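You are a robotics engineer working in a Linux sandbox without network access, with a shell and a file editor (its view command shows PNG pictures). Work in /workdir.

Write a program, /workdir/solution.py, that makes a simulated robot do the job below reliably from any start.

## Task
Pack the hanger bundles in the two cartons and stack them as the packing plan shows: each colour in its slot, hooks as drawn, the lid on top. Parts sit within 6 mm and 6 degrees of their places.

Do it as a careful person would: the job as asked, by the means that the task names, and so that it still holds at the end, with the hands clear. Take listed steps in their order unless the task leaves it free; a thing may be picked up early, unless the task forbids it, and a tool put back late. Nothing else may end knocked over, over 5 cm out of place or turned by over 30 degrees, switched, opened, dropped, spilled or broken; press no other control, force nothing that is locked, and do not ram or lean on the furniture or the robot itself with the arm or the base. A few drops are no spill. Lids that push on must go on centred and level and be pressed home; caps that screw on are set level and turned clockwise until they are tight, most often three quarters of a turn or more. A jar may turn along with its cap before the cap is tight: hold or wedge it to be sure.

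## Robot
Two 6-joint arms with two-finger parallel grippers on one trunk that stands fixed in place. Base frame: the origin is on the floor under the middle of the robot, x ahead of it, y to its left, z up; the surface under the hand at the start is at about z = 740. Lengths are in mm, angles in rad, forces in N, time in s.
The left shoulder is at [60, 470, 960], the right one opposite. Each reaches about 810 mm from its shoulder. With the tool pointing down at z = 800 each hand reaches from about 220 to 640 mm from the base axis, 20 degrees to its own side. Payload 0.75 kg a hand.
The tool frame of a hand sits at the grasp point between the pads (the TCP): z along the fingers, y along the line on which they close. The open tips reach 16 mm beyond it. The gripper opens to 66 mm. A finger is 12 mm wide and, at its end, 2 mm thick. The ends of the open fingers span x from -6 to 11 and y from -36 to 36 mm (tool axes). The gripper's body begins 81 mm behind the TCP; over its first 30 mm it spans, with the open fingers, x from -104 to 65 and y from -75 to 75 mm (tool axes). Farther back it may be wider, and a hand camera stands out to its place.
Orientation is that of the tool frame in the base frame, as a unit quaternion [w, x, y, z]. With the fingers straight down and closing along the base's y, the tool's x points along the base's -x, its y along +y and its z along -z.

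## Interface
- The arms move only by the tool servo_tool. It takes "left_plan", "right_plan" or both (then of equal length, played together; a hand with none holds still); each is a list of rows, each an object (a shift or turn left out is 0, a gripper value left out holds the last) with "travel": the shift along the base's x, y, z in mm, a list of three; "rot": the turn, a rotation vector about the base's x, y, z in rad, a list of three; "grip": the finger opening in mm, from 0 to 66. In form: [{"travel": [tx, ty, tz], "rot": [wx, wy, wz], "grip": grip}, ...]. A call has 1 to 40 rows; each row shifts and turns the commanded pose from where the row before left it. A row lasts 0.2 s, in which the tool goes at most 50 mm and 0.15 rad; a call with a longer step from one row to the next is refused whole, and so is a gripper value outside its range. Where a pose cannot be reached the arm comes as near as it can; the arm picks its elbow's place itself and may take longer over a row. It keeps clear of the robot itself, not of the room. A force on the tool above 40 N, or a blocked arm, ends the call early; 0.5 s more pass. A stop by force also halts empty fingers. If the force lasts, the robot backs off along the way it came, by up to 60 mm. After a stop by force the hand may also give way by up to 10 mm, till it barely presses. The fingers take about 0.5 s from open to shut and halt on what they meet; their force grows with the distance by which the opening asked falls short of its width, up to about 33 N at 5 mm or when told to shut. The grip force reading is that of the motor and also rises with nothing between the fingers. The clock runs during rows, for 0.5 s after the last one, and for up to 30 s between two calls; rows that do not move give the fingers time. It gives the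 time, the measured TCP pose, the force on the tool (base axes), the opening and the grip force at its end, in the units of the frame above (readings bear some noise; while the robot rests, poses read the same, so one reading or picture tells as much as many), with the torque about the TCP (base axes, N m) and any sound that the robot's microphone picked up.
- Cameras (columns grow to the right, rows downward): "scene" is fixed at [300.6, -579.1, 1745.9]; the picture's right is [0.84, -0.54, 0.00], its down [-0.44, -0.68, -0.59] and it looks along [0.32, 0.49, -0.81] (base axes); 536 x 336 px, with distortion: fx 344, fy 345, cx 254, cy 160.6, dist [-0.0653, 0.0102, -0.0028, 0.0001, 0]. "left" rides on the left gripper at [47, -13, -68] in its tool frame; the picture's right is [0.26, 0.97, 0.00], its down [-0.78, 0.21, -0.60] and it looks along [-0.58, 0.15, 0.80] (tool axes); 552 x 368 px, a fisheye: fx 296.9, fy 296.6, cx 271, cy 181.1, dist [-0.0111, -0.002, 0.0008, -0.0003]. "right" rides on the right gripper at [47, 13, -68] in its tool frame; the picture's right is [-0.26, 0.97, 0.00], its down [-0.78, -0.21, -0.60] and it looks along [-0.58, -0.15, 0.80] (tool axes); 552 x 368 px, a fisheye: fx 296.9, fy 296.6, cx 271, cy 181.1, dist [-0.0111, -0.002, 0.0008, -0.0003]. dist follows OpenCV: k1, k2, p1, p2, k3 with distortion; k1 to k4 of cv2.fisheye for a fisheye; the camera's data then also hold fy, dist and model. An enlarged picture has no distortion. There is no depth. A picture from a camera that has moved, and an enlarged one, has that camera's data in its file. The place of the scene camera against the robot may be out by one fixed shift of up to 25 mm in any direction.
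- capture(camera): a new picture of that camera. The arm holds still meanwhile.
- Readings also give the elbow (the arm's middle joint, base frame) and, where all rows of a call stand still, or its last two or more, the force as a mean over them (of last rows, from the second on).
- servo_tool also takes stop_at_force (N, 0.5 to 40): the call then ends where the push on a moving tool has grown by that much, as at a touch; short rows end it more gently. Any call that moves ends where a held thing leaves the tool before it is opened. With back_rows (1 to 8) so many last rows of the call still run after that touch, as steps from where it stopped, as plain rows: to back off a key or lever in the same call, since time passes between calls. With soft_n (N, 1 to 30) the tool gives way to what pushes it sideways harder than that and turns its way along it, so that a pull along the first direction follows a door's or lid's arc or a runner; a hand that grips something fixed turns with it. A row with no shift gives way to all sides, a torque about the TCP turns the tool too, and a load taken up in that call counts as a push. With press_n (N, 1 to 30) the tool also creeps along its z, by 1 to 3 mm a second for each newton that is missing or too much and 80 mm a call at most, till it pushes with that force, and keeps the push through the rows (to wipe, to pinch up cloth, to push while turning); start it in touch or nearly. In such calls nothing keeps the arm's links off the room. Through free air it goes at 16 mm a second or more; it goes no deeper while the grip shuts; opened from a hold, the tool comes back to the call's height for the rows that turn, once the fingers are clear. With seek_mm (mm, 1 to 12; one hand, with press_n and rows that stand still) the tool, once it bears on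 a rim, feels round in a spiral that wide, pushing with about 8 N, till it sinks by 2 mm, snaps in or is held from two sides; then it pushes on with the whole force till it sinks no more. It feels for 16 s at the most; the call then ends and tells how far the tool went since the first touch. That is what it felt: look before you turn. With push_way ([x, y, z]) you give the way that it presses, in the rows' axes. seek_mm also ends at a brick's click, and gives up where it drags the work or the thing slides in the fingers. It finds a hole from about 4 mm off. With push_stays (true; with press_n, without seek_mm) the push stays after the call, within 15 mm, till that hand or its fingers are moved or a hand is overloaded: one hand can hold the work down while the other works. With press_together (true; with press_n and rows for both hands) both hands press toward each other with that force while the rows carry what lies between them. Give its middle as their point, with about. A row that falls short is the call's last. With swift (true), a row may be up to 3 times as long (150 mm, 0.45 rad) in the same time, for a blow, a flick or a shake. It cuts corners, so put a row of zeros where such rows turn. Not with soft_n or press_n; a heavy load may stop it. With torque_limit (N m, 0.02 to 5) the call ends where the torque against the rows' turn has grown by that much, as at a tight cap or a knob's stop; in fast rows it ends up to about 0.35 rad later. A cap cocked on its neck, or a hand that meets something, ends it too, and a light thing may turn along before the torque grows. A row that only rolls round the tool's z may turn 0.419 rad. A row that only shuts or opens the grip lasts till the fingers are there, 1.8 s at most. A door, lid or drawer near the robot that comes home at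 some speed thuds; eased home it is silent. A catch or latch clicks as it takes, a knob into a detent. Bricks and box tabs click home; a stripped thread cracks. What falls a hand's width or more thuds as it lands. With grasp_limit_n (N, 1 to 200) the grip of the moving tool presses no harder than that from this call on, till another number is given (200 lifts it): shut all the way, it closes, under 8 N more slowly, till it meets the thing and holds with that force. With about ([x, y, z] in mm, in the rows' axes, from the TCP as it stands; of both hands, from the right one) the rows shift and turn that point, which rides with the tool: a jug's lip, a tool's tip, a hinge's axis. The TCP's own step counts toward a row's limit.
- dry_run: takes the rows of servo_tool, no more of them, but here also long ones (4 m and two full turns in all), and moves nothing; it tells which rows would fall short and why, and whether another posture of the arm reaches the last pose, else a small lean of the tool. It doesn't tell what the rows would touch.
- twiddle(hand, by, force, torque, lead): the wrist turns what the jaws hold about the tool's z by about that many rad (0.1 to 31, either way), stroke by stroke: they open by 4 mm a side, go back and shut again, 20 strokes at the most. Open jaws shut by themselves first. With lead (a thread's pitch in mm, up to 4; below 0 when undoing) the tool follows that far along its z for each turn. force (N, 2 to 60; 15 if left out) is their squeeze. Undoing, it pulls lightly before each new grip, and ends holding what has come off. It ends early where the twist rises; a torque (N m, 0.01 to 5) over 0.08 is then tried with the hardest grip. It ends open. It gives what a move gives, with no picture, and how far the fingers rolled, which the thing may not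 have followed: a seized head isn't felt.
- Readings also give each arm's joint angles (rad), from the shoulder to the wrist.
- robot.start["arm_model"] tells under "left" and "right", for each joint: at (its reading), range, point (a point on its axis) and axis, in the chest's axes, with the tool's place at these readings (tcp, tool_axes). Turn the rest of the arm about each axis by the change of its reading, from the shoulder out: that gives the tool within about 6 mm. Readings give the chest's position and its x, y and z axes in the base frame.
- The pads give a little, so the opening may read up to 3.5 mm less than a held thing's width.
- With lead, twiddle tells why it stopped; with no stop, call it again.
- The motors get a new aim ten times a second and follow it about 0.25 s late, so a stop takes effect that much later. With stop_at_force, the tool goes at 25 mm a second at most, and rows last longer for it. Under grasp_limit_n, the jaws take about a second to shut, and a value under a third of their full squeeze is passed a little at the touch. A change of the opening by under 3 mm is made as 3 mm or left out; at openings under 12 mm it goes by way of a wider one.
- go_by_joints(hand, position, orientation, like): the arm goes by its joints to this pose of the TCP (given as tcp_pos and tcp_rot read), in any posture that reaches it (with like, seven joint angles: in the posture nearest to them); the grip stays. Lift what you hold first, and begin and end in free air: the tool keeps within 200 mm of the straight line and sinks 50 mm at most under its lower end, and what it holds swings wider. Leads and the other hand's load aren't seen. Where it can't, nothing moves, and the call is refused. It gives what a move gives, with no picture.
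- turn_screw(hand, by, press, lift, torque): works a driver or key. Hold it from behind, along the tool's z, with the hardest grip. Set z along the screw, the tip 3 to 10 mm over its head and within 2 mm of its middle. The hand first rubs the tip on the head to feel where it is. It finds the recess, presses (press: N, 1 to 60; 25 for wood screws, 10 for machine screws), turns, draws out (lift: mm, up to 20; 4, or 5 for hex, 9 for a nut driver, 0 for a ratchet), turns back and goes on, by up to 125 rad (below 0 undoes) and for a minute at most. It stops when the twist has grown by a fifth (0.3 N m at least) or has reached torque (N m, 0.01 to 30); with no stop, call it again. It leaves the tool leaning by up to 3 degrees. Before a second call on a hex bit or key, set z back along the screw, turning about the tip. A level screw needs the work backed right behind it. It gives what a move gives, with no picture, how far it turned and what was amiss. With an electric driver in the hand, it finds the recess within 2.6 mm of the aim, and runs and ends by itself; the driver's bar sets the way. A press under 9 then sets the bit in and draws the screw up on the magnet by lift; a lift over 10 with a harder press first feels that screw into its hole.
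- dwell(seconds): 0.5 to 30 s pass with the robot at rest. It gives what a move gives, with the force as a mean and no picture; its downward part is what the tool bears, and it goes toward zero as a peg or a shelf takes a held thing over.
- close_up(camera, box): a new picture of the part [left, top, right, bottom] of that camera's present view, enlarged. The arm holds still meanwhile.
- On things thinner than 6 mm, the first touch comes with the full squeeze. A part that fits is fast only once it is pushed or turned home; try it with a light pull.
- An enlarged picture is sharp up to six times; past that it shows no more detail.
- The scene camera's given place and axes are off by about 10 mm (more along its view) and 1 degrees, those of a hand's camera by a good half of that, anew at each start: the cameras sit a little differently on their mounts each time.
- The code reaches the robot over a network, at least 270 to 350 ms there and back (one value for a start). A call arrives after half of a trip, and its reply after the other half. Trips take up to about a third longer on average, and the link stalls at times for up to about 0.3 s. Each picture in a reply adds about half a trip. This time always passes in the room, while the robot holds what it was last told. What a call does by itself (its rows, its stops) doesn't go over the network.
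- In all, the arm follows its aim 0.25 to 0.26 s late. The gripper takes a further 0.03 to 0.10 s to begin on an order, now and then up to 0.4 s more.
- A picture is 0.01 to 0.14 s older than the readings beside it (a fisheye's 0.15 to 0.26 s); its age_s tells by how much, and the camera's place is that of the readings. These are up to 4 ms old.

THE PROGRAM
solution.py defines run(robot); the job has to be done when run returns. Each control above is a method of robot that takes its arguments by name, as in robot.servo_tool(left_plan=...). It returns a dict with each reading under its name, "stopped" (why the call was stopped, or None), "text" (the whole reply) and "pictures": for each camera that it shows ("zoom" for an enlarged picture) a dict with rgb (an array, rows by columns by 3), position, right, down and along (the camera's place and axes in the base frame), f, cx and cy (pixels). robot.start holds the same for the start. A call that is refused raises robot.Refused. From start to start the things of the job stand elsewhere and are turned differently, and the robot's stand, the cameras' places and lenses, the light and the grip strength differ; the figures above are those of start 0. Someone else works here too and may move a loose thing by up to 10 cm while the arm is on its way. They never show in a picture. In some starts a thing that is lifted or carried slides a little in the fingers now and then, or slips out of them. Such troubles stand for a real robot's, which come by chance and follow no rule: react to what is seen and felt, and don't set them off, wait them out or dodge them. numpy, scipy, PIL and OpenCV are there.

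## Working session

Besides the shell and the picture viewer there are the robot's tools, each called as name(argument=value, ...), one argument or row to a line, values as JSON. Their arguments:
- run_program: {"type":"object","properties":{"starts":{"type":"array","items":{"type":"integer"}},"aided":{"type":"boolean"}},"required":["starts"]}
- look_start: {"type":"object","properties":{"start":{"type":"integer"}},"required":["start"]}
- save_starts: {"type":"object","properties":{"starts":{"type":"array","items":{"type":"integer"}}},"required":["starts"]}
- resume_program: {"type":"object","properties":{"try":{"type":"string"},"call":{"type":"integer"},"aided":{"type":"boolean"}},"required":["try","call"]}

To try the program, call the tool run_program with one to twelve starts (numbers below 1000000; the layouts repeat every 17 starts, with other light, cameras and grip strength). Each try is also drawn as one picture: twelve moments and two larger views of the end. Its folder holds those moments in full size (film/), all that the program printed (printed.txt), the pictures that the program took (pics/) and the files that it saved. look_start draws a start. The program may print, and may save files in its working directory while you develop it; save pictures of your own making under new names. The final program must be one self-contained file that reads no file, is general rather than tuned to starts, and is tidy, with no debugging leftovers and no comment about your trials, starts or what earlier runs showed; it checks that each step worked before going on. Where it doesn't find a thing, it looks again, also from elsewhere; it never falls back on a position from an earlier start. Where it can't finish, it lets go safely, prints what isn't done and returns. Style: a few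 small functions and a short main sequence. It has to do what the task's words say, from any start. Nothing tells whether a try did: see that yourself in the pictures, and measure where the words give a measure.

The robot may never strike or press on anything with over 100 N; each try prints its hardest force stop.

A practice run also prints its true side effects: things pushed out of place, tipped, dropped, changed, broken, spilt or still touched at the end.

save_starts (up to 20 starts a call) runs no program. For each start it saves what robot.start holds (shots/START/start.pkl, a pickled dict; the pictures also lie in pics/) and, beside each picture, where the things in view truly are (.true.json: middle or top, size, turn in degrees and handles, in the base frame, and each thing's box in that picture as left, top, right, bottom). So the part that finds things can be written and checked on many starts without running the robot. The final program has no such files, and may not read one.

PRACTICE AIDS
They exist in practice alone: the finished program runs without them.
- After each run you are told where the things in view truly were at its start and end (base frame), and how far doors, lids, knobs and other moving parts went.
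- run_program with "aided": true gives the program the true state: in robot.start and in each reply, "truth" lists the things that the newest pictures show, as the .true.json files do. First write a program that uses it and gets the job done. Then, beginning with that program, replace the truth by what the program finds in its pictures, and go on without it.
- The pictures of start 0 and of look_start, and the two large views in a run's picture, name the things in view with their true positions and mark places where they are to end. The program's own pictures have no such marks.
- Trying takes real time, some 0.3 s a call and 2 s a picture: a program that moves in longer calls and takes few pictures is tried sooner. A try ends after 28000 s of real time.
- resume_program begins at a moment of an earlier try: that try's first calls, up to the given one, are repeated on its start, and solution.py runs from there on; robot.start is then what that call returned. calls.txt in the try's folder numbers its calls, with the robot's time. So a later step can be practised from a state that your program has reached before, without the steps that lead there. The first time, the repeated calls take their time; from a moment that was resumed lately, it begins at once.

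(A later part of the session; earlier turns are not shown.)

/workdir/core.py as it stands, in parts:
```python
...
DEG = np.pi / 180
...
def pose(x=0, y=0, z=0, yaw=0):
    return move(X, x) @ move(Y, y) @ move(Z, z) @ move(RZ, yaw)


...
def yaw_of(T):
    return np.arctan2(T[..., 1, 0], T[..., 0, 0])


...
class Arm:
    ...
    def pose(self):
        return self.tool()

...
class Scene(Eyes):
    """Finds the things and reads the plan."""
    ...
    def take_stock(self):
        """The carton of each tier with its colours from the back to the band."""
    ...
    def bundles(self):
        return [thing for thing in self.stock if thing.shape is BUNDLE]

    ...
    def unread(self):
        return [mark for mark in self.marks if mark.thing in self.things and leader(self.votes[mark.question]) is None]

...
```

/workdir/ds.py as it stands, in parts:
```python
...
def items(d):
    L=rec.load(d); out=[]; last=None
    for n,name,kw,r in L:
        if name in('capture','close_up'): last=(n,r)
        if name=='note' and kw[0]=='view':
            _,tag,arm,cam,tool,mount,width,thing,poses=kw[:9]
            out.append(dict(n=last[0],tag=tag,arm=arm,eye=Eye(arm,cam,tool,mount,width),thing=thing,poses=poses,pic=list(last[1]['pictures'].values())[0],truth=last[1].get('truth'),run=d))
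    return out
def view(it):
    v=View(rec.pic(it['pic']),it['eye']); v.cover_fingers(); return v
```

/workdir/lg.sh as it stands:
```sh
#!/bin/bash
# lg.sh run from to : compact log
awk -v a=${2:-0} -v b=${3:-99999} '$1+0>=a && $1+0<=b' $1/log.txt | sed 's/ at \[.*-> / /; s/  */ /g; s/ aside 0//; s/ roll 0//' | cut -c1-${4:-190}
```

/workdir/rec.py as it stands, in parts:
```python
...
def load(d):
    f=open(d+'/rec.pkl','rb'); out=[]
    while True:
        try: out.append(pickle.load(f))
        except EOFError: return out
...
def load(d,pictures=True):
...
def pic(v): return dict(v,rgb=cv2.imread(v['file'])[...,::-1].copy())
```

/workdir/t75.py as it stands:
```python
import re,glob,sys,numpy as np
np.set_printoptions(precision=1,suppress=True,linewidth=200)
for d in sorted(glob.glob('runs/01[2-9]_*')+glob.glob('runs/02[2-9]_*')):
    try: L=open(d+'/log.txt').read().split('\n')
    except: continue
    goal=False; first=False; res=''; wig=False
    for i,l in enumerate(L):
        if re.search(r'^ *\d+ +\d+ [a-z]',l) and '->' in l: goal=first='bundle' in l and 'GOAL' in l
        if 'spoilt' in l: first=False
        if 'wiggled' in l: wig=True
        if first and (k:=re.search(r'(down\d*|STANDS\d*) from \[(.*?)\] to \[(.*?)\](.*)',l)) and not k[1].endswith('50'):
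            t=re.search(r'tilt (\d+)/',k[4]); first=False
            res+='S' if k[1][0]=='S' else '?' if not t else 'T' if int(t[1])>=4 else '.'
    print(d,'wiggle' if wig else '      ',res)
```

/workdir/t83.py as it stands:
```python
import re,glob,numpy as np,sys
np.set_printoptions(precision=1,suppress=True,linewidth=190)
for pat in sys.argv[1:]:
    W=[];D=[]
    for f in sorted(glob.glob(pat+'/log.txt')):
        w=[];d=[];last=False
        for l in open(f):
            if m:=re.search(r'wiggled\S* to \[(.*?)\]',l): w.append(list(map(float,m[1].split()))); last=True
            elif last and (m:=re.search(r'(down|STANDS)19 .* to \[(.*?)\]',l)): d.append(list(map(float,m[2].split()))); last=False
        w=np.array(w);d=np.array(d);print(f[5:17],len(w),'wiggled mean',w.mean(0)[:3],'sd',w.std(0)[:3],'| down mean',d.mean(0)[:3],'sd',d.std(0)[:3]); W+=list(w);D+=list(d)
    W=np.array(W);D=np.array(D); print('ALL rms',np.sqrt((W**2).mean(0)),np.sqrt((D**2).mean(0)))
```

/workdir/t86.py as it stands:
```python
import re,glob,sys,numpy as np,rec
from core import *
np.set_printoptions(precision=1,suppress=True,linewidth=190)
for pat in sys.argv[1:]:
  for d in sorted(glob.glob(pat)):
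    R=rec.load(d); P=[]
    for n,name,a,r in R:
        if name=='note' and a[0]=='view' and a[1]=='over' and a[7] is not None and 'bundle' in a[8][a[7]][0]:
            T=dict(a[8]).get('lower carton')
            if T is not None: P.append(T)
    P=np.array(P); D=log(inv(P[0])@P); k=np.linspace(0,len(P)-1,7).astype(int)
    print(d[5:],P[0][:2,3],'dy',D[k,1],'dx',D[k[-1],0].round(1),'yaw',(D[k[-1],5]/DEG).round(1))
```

run_program(
  starts=[77,83,74,82,92,69,73,67],
  aided=true,
)

```text
start 77: the program ran to its end; ended at 1256 s after 673 calls; force stops 0; side effects: none; picture: runs/026_start77/film.png
truly, at the start (base frame, mm): yellow banded carton middle [572.0, -22.0, 816.0], turned -165.0 degrees; green banded carton middle [705.0, -400.0, 816.0], turned -81.0 degrees; carton lid middle [694.0, 310.0, 765.0], turned -91.0 degrees; gold hanger bundle middle [422.0, -299.0, 808.0], turned -92.0 degrees; gold hanger bundle middle [419.0, 275.0, 808.0], turned -96.0 degrees; white hanger bundle middle [509.0, -302.0, 808.0], turned -92.0 degrees; white hanger bundle middle [505.0, 266.0, 808.0], turned 84.0 degrees; pink hanger bundle middle [361.0, 281.0, 808.0], turned -96.0 degrees; blue hanger bundle middle [364.0, -296.0, 808.0], turned -92.0 degrees; blue hanger bundle middle [480.0, -301.0, 808.0], turned -92.0 degrees; white hanger bundle middle [448.0, 272.0, 808.0], turned -96.0 degrees; pink hanger bundle middle [538.0, -303.0, 808.0], turned -92.0 degrees; pink hanger bundle middle [534.0, 264.0, 808.0], turned -96.0 degrees; gold hanger bundle middle [390.0, 278.0, 808.0], turned 84.0 degrees; gold hanger bundle middle [451.0, -300.0, 808.0], turned 88.0 degrees; blue hanger bundle middle [477.0, 269.0, 808.0], turned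 -96.0 degrees
truly, at the end (base frame, mm): yellow banded carton middle [403.0, -15.0, 816.0], turned -90.0 degrees; green banded carton middle [403.0, -15.0, 960.0], turned -90.0 degrees; carton lid middle [403.0, -15.0, 1039.0], turned -90.0 degrees
the upper carton is not seen where it should be: trying again
the upper carton is not seen where it should be: trying again
the white bundle has slid in the fingers: trying again
the blue bundle has slid in the fingers: trying again
done

start 83: the program ran to its end; ended at 1449 s after 637 calls; force stops 0; side effects: none; picture: runs/026_start83/film.png
truly, at the start (base frame, mm): yellow banded carton middle [424.0, -28.0, 816.0], turned -36.0 degrees; green banded carton middle [626.0, -378.0, 816.0], turned -92.0 degrees; carton lid middle [597.0, 305.0, 765.0], turned -91.0 degrees; gold hanger bundle middle [307.0, -337.0, 808.0], turned -90.0 degrees; gold hanger bundle middle [321.0, 295.0, 808.0], turned -80.0 degrees; white hanger bundle middle [394.0, -337.0, 808.0], turned -90.0 degrees; white hanger bundle middle [407.0, 310.0, 808.0], turned 100.0 degrees; pink hanger bundle middle [264.0, 285.0, 808.0], turned -80.0 degrees; blue hanger bundle middle [249.0, -337.0, 808.0], turned -90.0 degrees; blue hanger bundle middle [365.0, -337.0, 808.0], turned -90.0 degrees; white hanger bundle middle [349.0, 300.0, 808.0], turned -80.0 degrees; pink hanger bundle middle [423.0, -336.0, 808.0], turned -90.0 degrees; pink hanger bundle middle [435.0, 315.0, 808.0], turned -80.0 degrees; gold hanger bundle middle [292.0, 290.0, 808.0], turned 100.0 degrees; gold hanger bundle middle [336.0, -337.0, 808.0], turned 90.0 degrees; blue hanger bundle middle [378.0, 305.0, 808.0], turned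 -80.0 degrees
truly, at the end (base frame, mm): yellow banded carton middle [311.0, -1.0, 816.0], turned 90.0 degrees; green banded carton middle [310.0, 0.0, 960.0], turned 90.0 degrees; carton lid middle [310.0, 0.0, 1039.0], turned -90.0 degrees; bundle holder middle [336.0, -337.0, 766.0], turned -90.0 degrees; bundle holder middle [349.0, 300.0, 766.0], turned -80.0 degrees
done

start 74: the program ran to its end; ended at 1196 s after 636 calls; force stops 0; side effects: none; picture: runs/026_start74/film.png
truly, at the start (base frame, mm): yellow banded carton middle [537.0, 116.0, 816.0], turned -14.0 degrees; green banded carton middle [755.0, -236.0, 816.0], turned -59.0 degrees; carton lid middle [705.0, 433.0, 765.0], turned -91.0 degrees; gold hanger bundle middle [409.0, -195.0, 808.0], turned -96.0 degrees; gold hanger bundle middle [427.0, 415.0, 808.0], turned -97.0 degrees; white hanger bundle middle [495.0, -205.0, 808.0], turned -96.0 degrees; white hanger bundle middle [514.0, 404.0, 808.0], turned 83.0 degrees; pink hanger bundle middle [370.0, 422.0, 808.0], turned -97.0 degrees; blue hanger bundle middle [351.0, -189.0, 808.0], turned -96.0 degrees; blue hanger bundle middle [466.0, -202.0, 808.0], turned -96.0 degrees; white hanger bundle middle [456.0, 411.0, 808.0], turned -97.0 degrees; pink hanger bundle middle [524.0, -208.0, 808.0], turned -96.0 degrees; pink hanger bundle middle [543.0, 400.0, 808.0], turned -97.0 degrees; gold hanger bundle middle [399.0, 418.0, 808.0], turned 83.0 degrees; gold hanger bundle middle [438.0, -198.0, 808.0], turned 84.0 degrees; blue hanger bundle middle [485.0, 408.0, 808.0], turned -97.0 degrees
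truly, at the end (base frame, mm): yellow banded carton middle [417.0, 107.0, 816.0], turned -96.0 degrees; green banded carton middle [417.0, 108.0, 960.0], turned -96.0 degrees; carton lid middle [417.0, 109.0, 1039.0], turned -97.0 degrees; bundle holder middle [456.0, 411.0, 766.0], turned -97.0 degrees
the left arm was stopped: stopped in row 3 (left hand): the held thing left the tool; the commanded pose is now the measured one: trying again
the blue bundle has slid in the fingers: trying again
the upper carton is not seen where it should be: trying again
the pink bundle has slid in the fingers: trying again
done

start 82: the program ran to its end; ended at 1069 s after 542 calls; force stops 0; side effects: none; picture: runs/026_start82/film.png
truly, at the start (base frame, mm): yellow banded carton middle [517.0, 49.0, 816.0], turned -5.0 degrees; green banded carton middle [706.0, -291.0, 816.0], turned 129.0 degrees; carton lid middle [648.0, 386.0, 765.0], turned -88.0 degrees; gold hanger bundle middle [370.0, -300.0, 808.0], turned -94.0 degrees; gold hanger bundle middle [374.0, 407.0, 808.0], turned -97.0 degrees; white hanger bundle middle [457.0, -306.0, 808.0], turned -94.0 degrees; white hanger bundle middle [461.0, 397.0, 808.0], turned 83.0 degrees; pink hanger bundle middle [317.0, 414.0, 808.0], turned -97.0 degrees; blue hanger bundle middle [312.0, -296.0, 808.0], turned -94.0 degrees; blue hanger bundle middle [428.0, -304.0, 808.0], turned -94.0 degrees; white hanger bundle middle [403.0, 404.0, 808.0], turned -97.0 degrees; pink hanger bundle middle [486.0, -308.0, 808.0], turned -94.0 degrees; pink hanger bundle middle [489.0, 394.0, 808.0], turned -97.0 degrees; gold hanger bundle middle [345.0, 411.0, 808.0], turned 83.0 degrees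; gold hanger bundle middle [399.0, -302.0, 808.0], turned 86.0 degrees; blue hanger bundle middle [432.0, 401.0, 808.0], turned -97.0 degrees
truly, at the end (base frame, mm): yellow banded carton middle [359.0, 26.0, 816.0], turned -90.0 degrees; green banded carton middle [359.0, 27.0, 960.0], turned -90.0 degrees; carton lid middle [359.0, 27.0, 1039.0], turned -90.0 degrees; bundle holder middle [403.0, 404.0, 766.0], turned -97.0 degrees; bundle holder middle [399.0, -302.0, 766.0], turned -94.0 degrees
the white bundle does not go in: trying again
done

start 92: the program ran to its end; ended at 1264 s after 669 calls; force stops 0; side effects: none; picture: runs/026_start92/film.png
truly, at the start (base frame, mm): yellow banded carton middle [660.0, -105.0, 816.0], turned 11.0 degrees; green banded carton middle [688.0, -475.0, 816.0], turned -145.0 degrees; carton lid middle [597.0, 217.0, 765.0], turned -91.0 degrees; gold hanger bundle middle [316.0, -275.0, 808.0], turned -96.0 degrees; gold hanger bundle middle [319.0, 158.0, 808.0], turned -80.0 degrees; white hanger bundle middle [402.0, -283.0, 808.0], turned -96.0 degrees; white hanger bundle middle [405.0, 172.0, 808.0], turned 100.0 degrees; pink hanger bundle middle [262.0, 148.0, 808.0], turned -80.0 degrees; blue hanger bundle middle [258.0, -269.0, 808.0], turned -96.0 degrees; blue hanger bundle middle [373.0, -280.0, 808.0], turned -96.0 degrees; white hanger bundle middle [348.0, 163.0, 808.0], turned -80.0 degrees; pink hanger bundle middle [431.0, -286.0, 808.0], turned -96.0 degrees; pink hanger bundle middle [434.0, 177.0, 808.0], turned -80.0 degrees; gold hanger bundle middle [291.0, 153.0, 808.0], turned 100.0 degrees; gold hanger bundle middle [344.0, -277.0, 808.0], turned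 84.0 degrees; blue hanger bundle middle [377.0, 168.0, 808.0], turned -80.0 degrees
truly, at the end (base frame, mm): yellow banded carton middle [629.0, -229.0, 816.0], turned -170.0 degrees; green banded carton middle [629.0, -229.0, 960.0], turned -170.0 degrees; carton lid middle [628.0, -229.0, 1039.0], turned 9.0 degrees; bundle holder middle [344.0, -277.0, 766.0], turned -96.0 degrees
no way to move the lid: trying again
done

start 69: the program ran to its end; ended at 1335 s after 725 calls; force stops 0; side effects: none; picture: runs/026_start69/film.png
truly, at the start (base frame, mm): yellow banded carton middle [410.0, -49.0, 816.0], turned 1.0 degrees; green banded carton middle [675.0, -346.0, 816.0], turned 66.0 degrees; carton lid middle [646.0, 253.0, 765.0], turned -95.0 degrees; gold hanger bundle middle [352.0, -350.0, 808.0], turned -91.0 degrees; gold hanger bundle middle [364.0, 233.0, 808.0], turned -95.0 degrees; white hanger bundle middle [439.0, -352.0, 808.0], turned -91.0 degrees; white hanger bundle middle [450.0, 225.0, 808.0], turned 85.0 degrees; pink hanger bundle middle [306.0, 238.0, 808.0], turned -95.0 degrees; blue hanger bundle middle [294.0, -349.0, 808.0], turned -91.0 degrees; blue hanger bundle middle [410.0, -351.0, 808.0], turned -91.0 degrees; white hanger bundle middle [393.0, 230.0, 808.0], turned -95.0 degrees; pink hanger bundle middle [468.0, -352.0, 808.0], turned -91.0 degrees; pink hanger bundle middle [479.0, 223.0, 808.0], turned -95.0 degrees; gold hanger bundle middle [335.0, 235.0, 808.0], turned 85.0 degrees; gold hanger bundle middle [381.0, -350.0, 808.0], turned 89.0 degrees; blue hanger bundle middle [422.0, 228.0, 808.0], turned -95.0 degrees
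truly, at the end (base frame, mm): yellow banded carton middle [349.0, -60.0, 816.0], turned -89.0 degrees; green banded carton middle [350.0, -59.0, 960.0], turned -89.0 degrees; carton lid middle [349.0, -58.0, 1039.0], turned -90.0 degrees; bundle holder middle [381.0, -350.0, 766.0], turned -91.0 degrees
the lower carton is not seen where it should be: trying again
the left arm was stopped: stopped in row 5 (left hand): the held thing left the tool; the commanded pose is now the measured one: trying again
done

start 73: the program ran to its end; ended at 1104 s after 581 calls; force stops 0; side effects: none; picture: runs/026_start73/film.png
truly, at the start (base frame, mm): yellow banded carton middle [484.0, -94.0, 816.0], turned -21.0 degrees; green banded carton middle [687.0, -405.0, 816.0], turned 172.0 degrees; carton lid middle [586.0, 222.0, 765.0], turned -87.0 degrees; gold hanger bundle middle [369.0, -380.0, 808.0], turned -89.0 degrees; gold hanger bundle middle [327.0, 204.0, 808.0], turned -89.0 degrees; white hanger bundle middle [456.0, -379.0, 808.0], turned -89.0 degrees; white hanger bundle middle [414.0, 205.0, 808.0], turned 91.0 degrees; pink hanger bundle middle [269.0, 203.0, 808.0], turned -89.0 degrees; blue hanger bundle middle [311.0, -381.0, 808.0], turned -89.0 degrees; blue hanger bundle middle [427.0, -380.0, 808.0], turned -89.0 degrees; white hanger bundle middle [356.0, 204.0, 808.0], turned -89.0 degrees; pink hanger bundle middle [485.0, -379.0, 808.0], turned -89.0 degrees; pink hanger bundle middle [443.0, 205.0, 808.0], turned -89.0 degrees; gold hanger bundle middle [298.0, 203.0, 808.0], turned 91.0 degrees; gold hanger bundle middle [398.0, -380.0, 808.0], turned 91.0 degrees; blue hanger bundle middle [385.0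, 204.0, 808.0], turned -89.0 degrees
truly, at the end (base frame, mm): yellow banded carton middle [328.0, -82.0, 816.0], turned -89.0 degrees; green banded carton middle [328.0, -82.0, 960.0], turned -89.0 degrees; carton lid middle [327.0, -82.0, 1039.0], turned -89.0 degrees; bundle holder middle [398.0, -380.0, 766.0], turned -89.0 degrees
done

start 67: the program ran to its end; ended at 1215 s after 588 calls; force stops 0; side effects: none; picture: runs/026_start67/film.png
truly, at the start (base frame, mm): yellow banded carton middle [517.0, 75.0, 816.0], turned 5.0 degrees; green banded carton middle [775.0, -243.0, 816.0], turned -88.0 degrees; carton lid middle [640.0, 412.0, 765.0], turned -88.0 degrees; gold hanger bundle middle [391.0, -240.0, 808.0], turned -88.0 degrees; gold hanger bundle middle [352.0, 469.0, 808.0], turned -92.0 degrees; white hanger bundle middle [478.0, -238.0, 808.0], turned -88.0 degrees; white hanger bundle middle [439.0, 466.0, 808.0], turned 88.0 degrees; pink hanger bundle middle [294.0, 471.0, 808.0], turned -92.0 degrees; blue hanger bundle middle [333.0, -242.0, 808.0], turned -88.0 degrees; blue hanger bundle middle [449.0, -239.0, 808.0], turned -88.0 degrees; white hanger bundle middle [381.0, 468.0, 808.0], turned -92.0 degrees; pink hanger bundle middle [507.0, -237.0, 808.0], turned -88.0 degrees; pink hanger bundle middle [468.0, 466.0, 808.0], turned -92.0 degrees; gold hanger bundle middle [323.0, 470.0, 808.0], turned 88.0 degrees; gold hanger bundle middle [420.0, -240.0, 808.0], turned 92.0 degrees; blue hanger bundle middle [410.0, 467.0, 808.0], turned -92.0 degrees
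truly, at the end (base frame, mm): yellow banded carton middle [361.0, 55.0, 816.0], turned -91.0 degrees; green banded carton middle [362.0, 56.0, 960.0], turned -91.0 degrees; carton lid middle [362.0, 57.0, 1039.0], turned -91.0 degrees; bundle holder middle [381.0, 468.0, 766.0], turned -92.0 degrees
done
```

```bash
cd /workdir && for s in 77 83 74 82 92 69 73 67; do echo "== $s"; grep -E 'BAD|SURVEY|!!!|STANDS|SHOVED|HANGS|no way|TROUBLE|DONE' runs/026_start$s/log.txt | grep -v RECOVER | cut -c1-170 | head -40; done; python3 t75.py | grep 026;  python3 t83.py 'runs/026_*' 2>&1 | tail -1; OMP_NUM_THREADS=1 python3 t86.py 'runs/026_*'
```

```text
== 77
 54  141 SURVEY views [12, 11] worst 1.9 bad 0 plan True hooks {0: 20} cpu 28
246  465 !!! lose upper carton
268  509   over |r +upp 0.80/45 v[4.5 2.1] |s +upp 0.63/152 +low 0.90/121 v[1.2 1.0] |l -upp 0.35/95! +low 0.97/249 v[1.2 0.7] |l -upp 0.36/96!! +low 0.98/221 v[1.2 0.6] 
268  509 !!! ASIDE the upper carton is not seen where it should be err [-0.9 3.1 -2.2] yaw -0.1 tilt 1/1.7 low 926/926
358  666 !!! ASIDE the white bundle has slid in the fingers err [-1.1 0.1 -0.5] yaw -0.4 tilt 0/0.4 low 1047/1047
413  770 !!! ASIDE the blue bundle has slid in the fingers err [-1.5 -0.0 0.2] yaw 0.3 tilt 0/0.6 low 1048/1048
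473  888   !! STANDS19 from [0.4 0.6 0.6] to [-0.4 1.6 10.8 0.4 -0.8 0.3] w 13.1 f [10.1, -9.1, 4.6] err [2.2 1.5 1.1] yaw 1.8 tilt 5/1.0 low 936/944
532 1008   !! STANDS19 from [0.1 0.6 2.2] to [0.2 -0.7 6.9 0.3 -0.2 0.1] w 13.3 f [10.4, -9.8, 0.4] err [-2.7 1.1 -0.1] yaw 0.0 tilt 1/0.4 low 940/941
672 1255 DONE
== 83
109  312 !!! lose rack
168  489 !!! lose rack
219  640 SURVEY views [80, 14] worst 1.2 bad 0 plan True hooks {0: 22} cpu 125
636 1448 DONE
== 74
 56  136 SURVEY views [15, 10] worst 0.9 bad 0 plan True hooks {0: 22} cpu 16
 65  154 !!! ASIDE the left arm was stopped: stopped in row 3 (left hand): the held thing left the tool; the commanded pose is now the measured one err [-1.8 0.5 -44.0] y
 67  157 !!! lose lower carton
151  305 !!! ASIDE the blue bundle has slid in the fingers err [0.2 1.1 0.8] yaw -1.0 tilt 8/8.9 low 902/909
350  664   before |r v[2.1] |s -upp 0.03/11! v[3.6] |l -upp 0.02/9!! v[6.2] |l -upp 0.24/97!!! v[10.8]
350  664 !!! lose upper carton
515  982 !!! ASIDE the pink bundle has slid in the fingers err [-2.5 -1.0 -2.0] yaw -0.1 tilt 2/3.4 low 1043/1047
635 1196 DONE
== 82
 60  159 SURVEY views [14, 13] worst 1.2 bad 0 plan True hooks {0: 16} cpu 22
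324  656   !! STANDS19 from [0.6 0.7 1.5] to [1.0 -0.5 6.2 0.6 -0.4 -0.0] w 13.5 f [12.1, -10.7, 1.8] err [-0.6 0.5 -0.3] yaw 0.1 tilt 1/0.7 low 939/940
325  659 !!! ASIDE the white bundle does not go in err [-0.3 0.3 -0.7] yaw -0.1 tilt 0/0.3 low 1052/1053
541 1068 DONE
== 92
 66  167 SURVEY views [16, 14] worst 1.3 bad 0 plan True hooks {0: 34} cpu 18
151  317   !! STANDS19 from [0.6 0.6 1.1] to [-5.9 -0.1 13.6 -0.1 1.5 -0.1] w 13.7 f [1.1, 2.0, 9.1] err [0.6 2.8 3.1] yaw -0.6 tilt 3/1.5 low 807/802
504  955   !! STANDS19 from [0.5 0.6 1.2] to [-0.7 -1.7 7.0 -0.1 0.7 -0.1] w 13.7 f [4.0, 1.5, 1.5] err [-1.3 0.0 0.6] yaw 0.6 tilt 1/0.7 low 940/941
620 1172 !! no way for lid
668 1263 DONE
== 69
 62  154 SURVEY views [15, 13] worst 1.2 bad 0 plan True hooks {0: 20} cpu 16
105  231   over |r v[12.7 2.1] |l -low 0.17/81! +blu 0.62/114 v[3.2 3.6] |l +low 0.77/110 +blu 0.75/126 v[0.8 2.4] |l -low 0.29/62! +blu 0.91/167 v[0.6 2.4] |s -low 0.19/
105  231 !!! ASIDE the lower carton is not seen where it should be err [-0.8 -0.1 0.9] yaw -0.6 tilt 1/0.5 low 910/910
114  261   over |r v[12.6] |l -low 0.30/69!!!! +blu 0.79/165 v[1.2]
130  288 !!! lose lower carton
492  891   !! STANDS19 from [0.7 0.4 1.6] to [-0.0 1.2 16.4 0.2 -1.3 0.8] w 13.0 f [6.4, -7.7, 3.7] err [-1.0 0.9 -0.6] yaw 0.3 tilt 1/1.4 low 949/949
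563 1031   !! STANDS19 from [0.1 0.5 2.2] to [1.3 0.1 8.2 0.5 -0.9 -0.4] w 13.5 f [7.4, -9.3, 0.9] err [-1.9 0.3 -0.7] yaw 0.6 tilt 1/1.1 low 940/942
579 1067   !! STANDS19 from [0.8 0.3 0.7] to [0.9 0.8 9.3 0.3 -0.9 -0.2] w 13.5 f [7.8, -11.5, 1.5] err [-1.0 0.2 0.2] yaw 0.5 tilt 1/1.0 low 942/943
686 1266 !!! ASIDE the left arm was stopped: stopped in row 5 (left hand): the held thing left the tool; the commanded pose is now the measured one err [-3.9 -5.8 -48.0] 
688 1269 !!! lose lid
724 1334 DONE
== 73
 73  191 SURVEY views [15, 11] worst 1.1 bad 0 plan True hooks {0: 30} cpu 55
470  898   !! STANDS19 from [0.1 0.6 0.6] to [-0.1 -1.4 7.1 0.3 -0.4 -0.1] w 13.8 f [6.7, -9.2, 1.8] err [0.7 0.3 -0.3] yaw -0.5 tilt 1/0.5 low 939/941
505  971   !! STANDS19 from [0.8 0.7 2.1] to [5.8 1.0 16.2 0.1 -2.1 0.6] w 13.4 f [1.7, 1.4, 10.2] err [-2.4 -2.6 -0.1] yaw -2.2 tilt 2/2.1 low 950/948
580 1104 DONE
== 67
116  298 !!! lose rack
176  450 SURVEY views [30, 37] worst 1.1 bad 0 plan True hooks {0: 32} cpu 120
587 1214 DONE
runs/026_start67        ..............
runs/026_start69        .....?....SS...
runs/026_start73        ....?......SS.
runs/026_start74        .T...?..........
runs/026_start77        ....?......SS...
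runs/026_start82        ...............
runs/026_start83        ..?...........
runs/026_start92        .S?........S..
IndexError: invalid index to scalar variable.
026_start67 [359.   52.2] dy [0.  2.5 2.6 2.7 3.1 3.4 2.8] dx -0.0 yaw -1.0
026_start69 [346.  -66.8] dy [0.  0.1 2.5 3.5 3.3 3.5 3.5] dx -1.8 yaw 0.1
026_start73 [333.5 -81.1] dy [-0.   0.4  0.7  0.5  1.1  0.8  0.9] dx -0.2 yaw -0.9
026_start74 [402.4  98.8] dy [ 0.   2.9  9.   9.4  9.2  9.8 10.9] dx -9.3 yaw -1.0
026_start77 [402.2 -17.6] dy [ 0.  -0.3 -0.2 -0.7 -0.4 -0.  -0.1] dx 1.0 yaw 0.1
026_start82 [366.8  29.3] dy [ 0.  -0.4 -2.8 -2.6 -2.4 -1.  -2.4] dx -2.6 yaw 0.0
026_start83 [309.1   1.3] dy [ 0.   0.4 -3.  -3.  -2.6 -4.  -2.5] dx 1.9 yaw 0.3
026_start92 [ 633.5 -228.1] dy [ 0.  -0.1 -0.1 -0.5 -0.4 -0.4 -1.5] dx -1.0 yaw -0.2
```

```bash
cd /workdir && export OMP_NUM_THREADS=1 && ls t*.py | tr '\n' ' ' | tail -c 300; ./lg.sh runs/026_start83 0 220 110 | awk 'NR%4==0' | head -50
```

```text
 3 7 try lid [580. 295. 740. 90.] -lid 1.00/86
 4 7 |s +car 0.98/361 +car 0.98/394 +pac 0.99/336
 6 19 |l +car 0.63/73 +pac 0.95/316
 10 28 |s +car 0.98/355 +car 0.96/352 +lid 0.98/157 +pac 0.99/367
 16 47 |s +car 0.99/373 +car 0.98/394 +lid 0.97/197 +pac 1.00/281
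 22 67 |s +car 0.99/373 +car 0.98/394 +lid 1.00/148 +pac 1.00/167
 28 88 |s +car 0.97/353 +car 0.97/389 +lid 0.99/150 +pac 0.99/328
 33 105 |l +lid 1.00/220 +pac 0.91/186 +rac 0.47/276
 39 119 |l +lid 1.00/28 +rac 0.51/595
 45 136 |l +car 0.95/108 +car 0.98/211 +lid 1.00/242 +pac 0.98/203 +rac 0.63/597
 52 153 |r +car 0.95/195 +car 0.87/264 +lid 0.96/45 +pac 0.87/251 +rac 0.62/236
 58 169 |r +car 0.93/353 +car 0.97/146 +pac 0.98/110
 64 185 |r +car 1.00/61 +car 0.89/301 +lid 0.99/96 +rac 0.73/544
 70 203 |r +car 0.80/39 +car 0.93/38 +rac 0.51/460
 78 224 |r +rac 0.41/266
 87 245 |l +car 1.00/30 +lid 1.00/46 +rac 0.51/459
 95 271 |l +lid 1.00/31 +rac 0.51/592
103 297 |l +car 0.70/95 +lid 1.00/62 +rac 0.43/357
109 312 !!! lose rack
114 325 |l -car 0.49/159 +car 0.72/245 +lid 1.00/145 +rac 0.51/420 +rac 0.64/63
122 349 |l +car 0.80/157 +lid 1.00/48 +rac 0.50/441 +rac 0.63/40
130 379 |l +car 0.80/106 +lid 1.00/88 +pac 0.97/56 +rac 0.41/365
138 409 |l +car 0.70/40 +lid 1.00/36 +rac 0.43/408
146 431 |l -car 0.47/63 +car 0.65/164 +lid 1.00/61 +rac 0.40/288
154 455 |l +car 0.65/95 +car 0.74/178 +rac 0.47/495 +rac 0.64/62
162 471 |l +car 0.71/74 +lid 1.00/57 +rac 0.43/343
168 489 !!! lose rack
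173 504 |l -car 0.43/137 +car 0.69/226 +rac 0.44/378
181 532 |l -car 0.59/113! +car 0.72/177 +lid 1.00/92 +rac 0.45/354 +rac 0.68/25
189 551 |l -car 0.47/107! +car 0.66/224 +lid 1.00/78 +pac 1.00/102 +rac 0.44/474 +rac 0.54/25
197 581 |l +car 1.00/30 +lid 1.00/45 +rac 0.52/549
205 604 |l -car 0.29/89!! -car 0.61/171! +rac 0.48/354
213 625 |l +lid 1.00/147 +rac 0.45/522
219 640 SURVEY views [80, 14] worst 1.2 bad 0 plan True hooks {0: 22} cpu 125
```

```bash
cd /workdir && export OMP_NUM_THREADS=1 && cp core.py core26.py && cat > replay.py <<'E'
import rec,numpy as np
class End(Exception): pass
class Replay:
    class Refused(Exception): pass
    def __init__(s,d,stop=10**9):
        s.L=[x for x in rec.load(d) if x[1]!='note']; s.n=0; s.start=s.get(0); s.stop=stop
    def get(s,i):
        r=dict(s.L[i][3]); r['pictures']={k:rec.pic(v) for k,v in r['pictures'].items()}; s.last=r; return r
    def __getattr__(s,name):
        def call(**kw):
            s.n+=1
            if s.n>=min(len(s.L),s.stop): raise End
            assert s.L[s.n][1]==name,(s.n,name,s.L[s.n][1]); return s.get(s.n)
        return call
E
cat > t93.py <<'E'
from core26 import *
from replay import *
import sys,pickle
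class S(Scene):
    old=None
    def study(s,view):
        Scene.study(s,view); u={}
        for m in s.unread():
            q=m.question; u[(q.name+f'{q.pose()[:2,3].round()}') if isinstance(q,Thing) else q]={(round(float(k),1) if isinstance(k,(int,float)) else str(k)[:8]):v for k,v in s.votes[q].items()}
        o=str(u) if len(u)<4 else len(u)
        if o!=s.old: print(s.robot.n,view.eye.name,o)
        s.old=o; return view
r=Replay(sys.argv[1]); s=S(r); s.take_stock()
for b in s.bundles(): print(b.name,b.pose()[:2,3].round(),round(yaw_of(b.pose())/DEG),dict(s.votes[b]))
E
(python3 t93.py runs/026_start83 > /tmp/o1.txt 2>&1 & python3 t93.py runs/026_start67 > /tmp/o2.txt 2>&1; wait; cut -c1-170 /tmp/o1.txt | tail -62; echo;  cut -c1-170 /tmp/o2.txt | tail -50)
```

```text
93 left {'gold bundle[321. 298.]': {3.1: 23, 0.0: 24}, 'pink bundle[264. 288.]': {3.1: 26, 0.0: 10}}
95 left {'gold bundle[321. 298.]': {3.1: 33, 0.0: 24}}
97 left {'gold bundle[321. 298.]': {3.1: 36, 0.0: 36}, 'pink bundle[264. 288.]': {3.1: 38, 0.0: 20}}
99 left {'gold bundle[321. 298.]': {3.1: 52, 0.0: 36}, 'pink bundle[264. 288.]': {3.1: 41, 0.0: 20}}
101 left {'gold bundle[321. 298.]': {3.1: 60, 0.0: 36}}
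103 left {'gold bundle[321. 298.]': {3.1: 64, 0.0: 50}}
105 left {'gold bundle[321. 298.]': {3.1: 79, 0.0: 50}}
107 left {'gold bundle[321. 298.]': {3.1: 83, 0.0: 64}}
109 left {'gold bundle[321. 298.]': {3.1: 87, 0.0: 76}}
111 scene {}
114 left 7
118 left 5
120 left 4
142 left {'white bundle[406. 314.]': {0.0: 7, 3.1: 3}, 'white bundle[349. 304.]': {0.0: 38, 3.1: 56}, 'gold bundle[321. 299.]': {3.1: 59, 0.0: 70}}
144 left {'white bundle[406. 314.]': {0.0: 14, 3.1: 6}, 'white bundle[349. 304.]': {0.0: 40, 3.1: 64}, 'gold bundle[321. 299.]': {3.1: 59, 0.0: 70}}
146 left {'white bundle[406. 314.]': {0.0: 14, 3.1: 6}, 'white bundle[349. 304.]': {0.0: 44, 3.1: 68}, 'gold bundle[321. 299.]': {3.1: 70, 0.0: 76}}
148 left {'white bundle[406. 314.]': {0.0: 14, 3.1: 6}, 'white bundle[349. 304.]': {0.0: 44, 3.1: 72}, 'gold bundle[321. 299.]': {3.1: 77, 0.0: 82}}
150 left {'white bundle[406. 314.]': {0.0: 18, 3.1: 7}, 'white bundle[349. 304.]': {0.0: 50, 3.1: 81}, 'gold bundle[321. 299.]': {3.1: 84, 0.0: 89}}
152 left {'white bundle[406. 314.]': {0.0: 20, 3.1: 9}, 'white bundle[349. 304.]': {0.0: 56, 3.1: 87}, 'gold bundle[321. 299.]': {3.1: 90, 0.0: 93}}
154 left {'white bundle[406. 314.]': {0.0: 20, 3.1: 9}, 'white bundle[349. 304.]': {0.0: 59, 3.1: 91}, 'gold bundle[321. 298.]': {3.1: 90, 0.0: 103}}
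156 left {'white bundle[406. 314.]': {0.0: 21, 3.1: 9}, 'white bundle[349. 304.]': {0.0: 66, 3.1: 93}, 'gold bundle[321. 298.]': {3.1: 90, 0.0: 111}}
158 left 4
164 left {'white bundle[406. 314.]': {0.0: 22, 3.1: 9}, 'white bundle[349. 304.]': {0.0: 81, 3.1: 109}, 'gold bundle[321. 298.]': {3.1: 106, 0.0: 142}}
166 left {'white bundle[406. 314.]': {0.0: 24, 3.1: 9}, 'white bundle[349. 304.]': {0.0: 81, 3.1: 115}, 'gold bundle[321. 298.]': {3.1: 110, 0.0: 142}}
168 left {'white bundle[406. 314.]': {0.0: 24, 3.1: 9}, 'white bundle[349. 304.]': {0.0: 83, 3.1: 120}, 'gold bundle[321. 298.]': {3.1: 118, 0.0: 149}}
170 scene {}
173 left 5
179 left {'white bundle[406. 314.]': {0.0: 7, 3.1: 3}, 'white bundle[349. 304.]': {3.1: 10, 0.0: 1}, 'gold bundle[321. 298.]': {3.1: 7}}
181 left {'white bundle[406. 314.]': {0.0: 10, 3.1: 4}, 'white bundle[349. 303.]': {3.1: 15, 0.0: 7}, 'gold bundle[321. 298.]': {3.1: 14, 0.0: 5}}
183 left {'white bundle[406. 314.]': {0.0: 11, 3.1: 4}, 'white bundle[349. 303.]': {3.1: 21, 0.0: 12}, 'gold bundle[321. 298.]': {3.1: 14, 0.0: 5}}
185 left {'white bundle[407. 314.]': {0.0: 14, 3.1: 4}, 'white bundle[350. 303.]': {3.1: 27, 0.0: 16}, 'gold bundle[321. 298.]': {3.1: 18, 0.0: 6}}
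187 left {'white bundle[407. 314.]': {0.0: 15, 3.1: 5}, 'white bundle[350. 303.]': {3.1: 31, 0.0: 22}, 'gold bundle[321. 298.]': {3.1: 28, 0.0: 11}}
189 left {'white bundle[407. 314.]': {0.0: 15, 3.1: 5}, 'white bundle[350. 303.]': {3.1: 31, 0.0: 23}, 'gold bundle[321. 298.]': {3.1: 30, 0.0: 21}}
191 left {'white bundle[407. 314.]': {0.0: 17, 3.1: 5}, 'white bundle[350. 303.]': {3.1: 40, 0.0: 24}, 'gold bundle[321. 298.]': {3.1: 37, 0.0: 24}}
193 left {'white bundle[407. 314.]': {0.0: 17, 3.1: 5}, 'gold bundle[321. 298.]': {3.1: 39, 0.0: 26}}
195 left {'white bundle[407. 314.]': {0.0: 17, 3.1: 5}, 'white bundle[350. 303.]': {3.1: 51, 0.0: 27}, 'gold bundle[321. 298.]': {3.1: 48, 0.0: 33}}
197 left {'white bundle[407. 314.]': {0.0: 17, 3.1: 5}, 'gold bundle[321. 298.]': {3.1: 56, 0.0: 36}}
199 left {'white bundle[407. 314.]': {0.0: 17, 3.1: 5}, 'gold bundle[321. 298.]': {3.1: 61, 0.0: 50}}
201 left {'white bundle[406. 314.]': {0.0: 17, 3.1: 5}, 'gold bundle[321. 298.]': {3.1: 68, 0.0: 61}}
203 left {'white bundle[406. 314.]': {0.0: 17, 3.1: 5}, 'gold bundle[321. 298.]': {3.1: 77, 0.0: 64}}
205 left {'white bundle[406. 314.]': {0.0: 17, 3.1: 5}, 'gold bundle[321. 298.]': {3.1: 79, 0.0: 74}}
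207 left {'white bundle[406. 314.]': {0.0: 17, 3.1: 5}, 'gold bundle[321. 298.]': {3.1: 81, 0.0: 74}}
209 left {'white bundle[406. 314.]': {0.0: 18, 3.1: 5}, 'gold bundle[321. 298.]': {3.1: 93, 0.0: 78}}
211 left {'white bundle[406. 314.]': {0.0: 18, 3.1: 5}, 'gold bundle[321. 298.]': {3.1: 102, 0.0: 86}}
213 left {'white bundle[406. 314.]': {0.0: 18, 3.1: 5}, 'gold bundle[321. 298.]': {3.1: 118, 0.0: 86}}
215 left {'white bundle[406. 314.]': {0.0: 19, 3.1: 6}, 'gold bundle[321. 298.]': {3.1: 127, 0.0: 86}}
217 left {'white bundle[406. 314.]': {0.0: 19, 3.1: 6}}
219 left {}
pink bundle [ 427. -332.] -89 {3.141592653589793: 36}
white bundle [ 398. -332.] -89 {3.141592653589793: 27, 0: 4}
blue bundle [ 369. -333.] -89 {3.141592653589793: 32, 0.0: 4}
gold bundle [ 340. -333.] 91 {0: 14}
gold bundle [ 311. -333.] -89 {3.141592653589793: 37, 0.0: 11}
white bundle [ 282. -334.] -89 {0: 8, 3.141592653589793: 33}
blue bundle [ 253. -334.] -89 {3.141592653589793: 34, 0.0: 7}
pink bundle [435. 319.] -79 {3.141592653589793: 42, 0.0: 3}
white bundle [406. 314.] 101 {0.0: 25, 3.141592653589793: 6}
blue bundle [378. 309.] -79 {3.141592653589793: 202, 0.0: 20}
white bundle [349. 303.] -79 {3.141592653589793: 69, 0.0: 30}
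gold bundle [321. 298.] -79 {3.141592653589793: 143, 0.0: 86}
gold bundle [292. 293.] 101 {0: 129}
pink bundle [264. 287.] -79 {3.141592653589793: 112, 0: 23}

3 scene {}
4 scene 27
6 left 24
9 left 15
15 left 8
18 left 7
27 left 5
30 left 4
36 left {'white bundle[439. 466.]': {0.0: 6, 3.1: 1}, 'white bundle[381. 468.]': {3.1: 3}, 'gold bundle[352. 469.]': {3.1: 11}}
42 left {'white bundle[439. 466.]': {0.0: 6, 3.1: 1}, 'white bundle[381. 468.]': {3.1: 3}, 'gold bundle[353. 469.]': {3.1: 11}}
43 scene {'white bundle[439. 466.]': {0.0: 6, 3.1: 1}, 'white bundle[382. 468.]': {3.1: 3}, 'gold bundle[353. 469.]': {3.1: 11}}
45 left {'white bundle[440. 466.]': {0.0: 9, 3.1: 1}, 'white bundle[382. 468.]': {3.1: 3}, 'gold bundle[353. 469.]': {3.1: 11}}
49 right {'white bundle[441. 464.]': {0.0: 9, 3.1: 1}, 'white bundle[383. 466.]': {3.1: 3}, 'gold bundle[354. 467.]': {3.1: 11}}
52 right {'white bundle[442. 465.]': {0.0: 9, 3.1: 1}, 'white bundle[384. 467.]': {3.1: 3}, 'gold bundle[355. 468.]': {3.1: 11}}
61 right {'white bundle[442. 465.]': {0.0: 9, 3.1: 1}, 'white bundle[384. 467.]': {3.1: 3}, 'gold bundle[355. 467.]': {3.1: 11}}
66 right 10
70 right 8
74 right 6
83 left 5
85 left 4
87 left {'white bundle[ 566. -237.]': {}, 'white bundle[ 537. -238.]': {0.0: 5, 3.1: 2}, 'white bundle[ 479. -239.]': {3.1: 17, 0.0: 5}}
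92 right {'white bundle[ 566. -237.]': {}, 'white bundle[ 537. -238.]': {0.0: 5, 3.1: 3}}
96 right {'white bundle[ 566. -237.]': {}, 'white bundle[ 537. -238.]': {0.0: 6, 3.1: 6}}
102 right {'white bundle[ 566. -237.]': {}, 'white bundle[ 537. -238.]': {0.0: 11, 3.1: 6}}
110 right {'white bundle[ 566. -237.]': {}, 'white bundle[ 537. -238.]': {0.0: 14, 3.1: 12}}
114 right {'white bundle[ 566. -237.]': {}, 'white bundle[ 537. -238.]': {0.0: 20, 3.1: 13}}
118 scene {}
160 right 6
162 right 5
164 right {'white bundle[ 478. -239.]': {}, 'white bundle[ 362. -243.]': {3.1: 6}}
166 right {'white bundle[ 478. -239.]': {0.0: 6, 3.1: 1}, 'white bundle[ 362. -243.]': {3.1: 12, 0.0: 3}}
168 right {'white bundle[ 478. -239.]': {0.0: 6, 3.1: 1}, 'white bundle[ 362. -243.]': {3.1: 14, 0.0: 8}}
170 right {'white bundle[ 478. -239.]': {0.0: 9, 3.1: 7}, 'white bundle[ 362. -243.]': {3.1: 19, 0.0: 10}}
172 right {'white bundle[ 478. -239.]': {0.0: 9, 3.1: 13}}
174 right {'white bundle[ 478. -239.]': {0.0: 9, 3.1: 22}, 'white bundle[ 363. -243.]': {3.1: 30, 0.0: 13}}
176 right {}
pink bundle [471. 464.] -92 {0.0: 16, 3.141592653589793: 64}
white bundle [442. 465.] 88 {0: 23, 3.141592653589793: 1}
blue bundle [413. 466.] -92 {3.141592653589793: 26, 0.0: 1}
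white bundle [384. 467.] -92 {3.141592653589793: 13}
gold bundle [355. 468.] -92 {3.141592653589793: 46}
gold bundle [326. 468.] 88 {0: 36, 3.141592653589793: 1}
pink bundle [297. 469.] -92 {3.141592653589793: 52, 0.0: 3}
pink bundle [ 507. -238.] -88 {3.141592653589793: 92}
white bundle [ 478. -239.] -88 {0: 10, 3.141592653589793: 28}
blue bundle [ 449. -240.] -88 {3.141592653589793: 26}
gold bundle [ 421. -241.] 92 {0: 18}
gold bundle [ 392. -242.] -88 {3.141592653589793: 28}
white bundle [ 363. -243.] -88 {3.141592653589793: 32, 0: 13}
blue bundle [ 334. -244.] -88 {3.141592653589793: 109}
```

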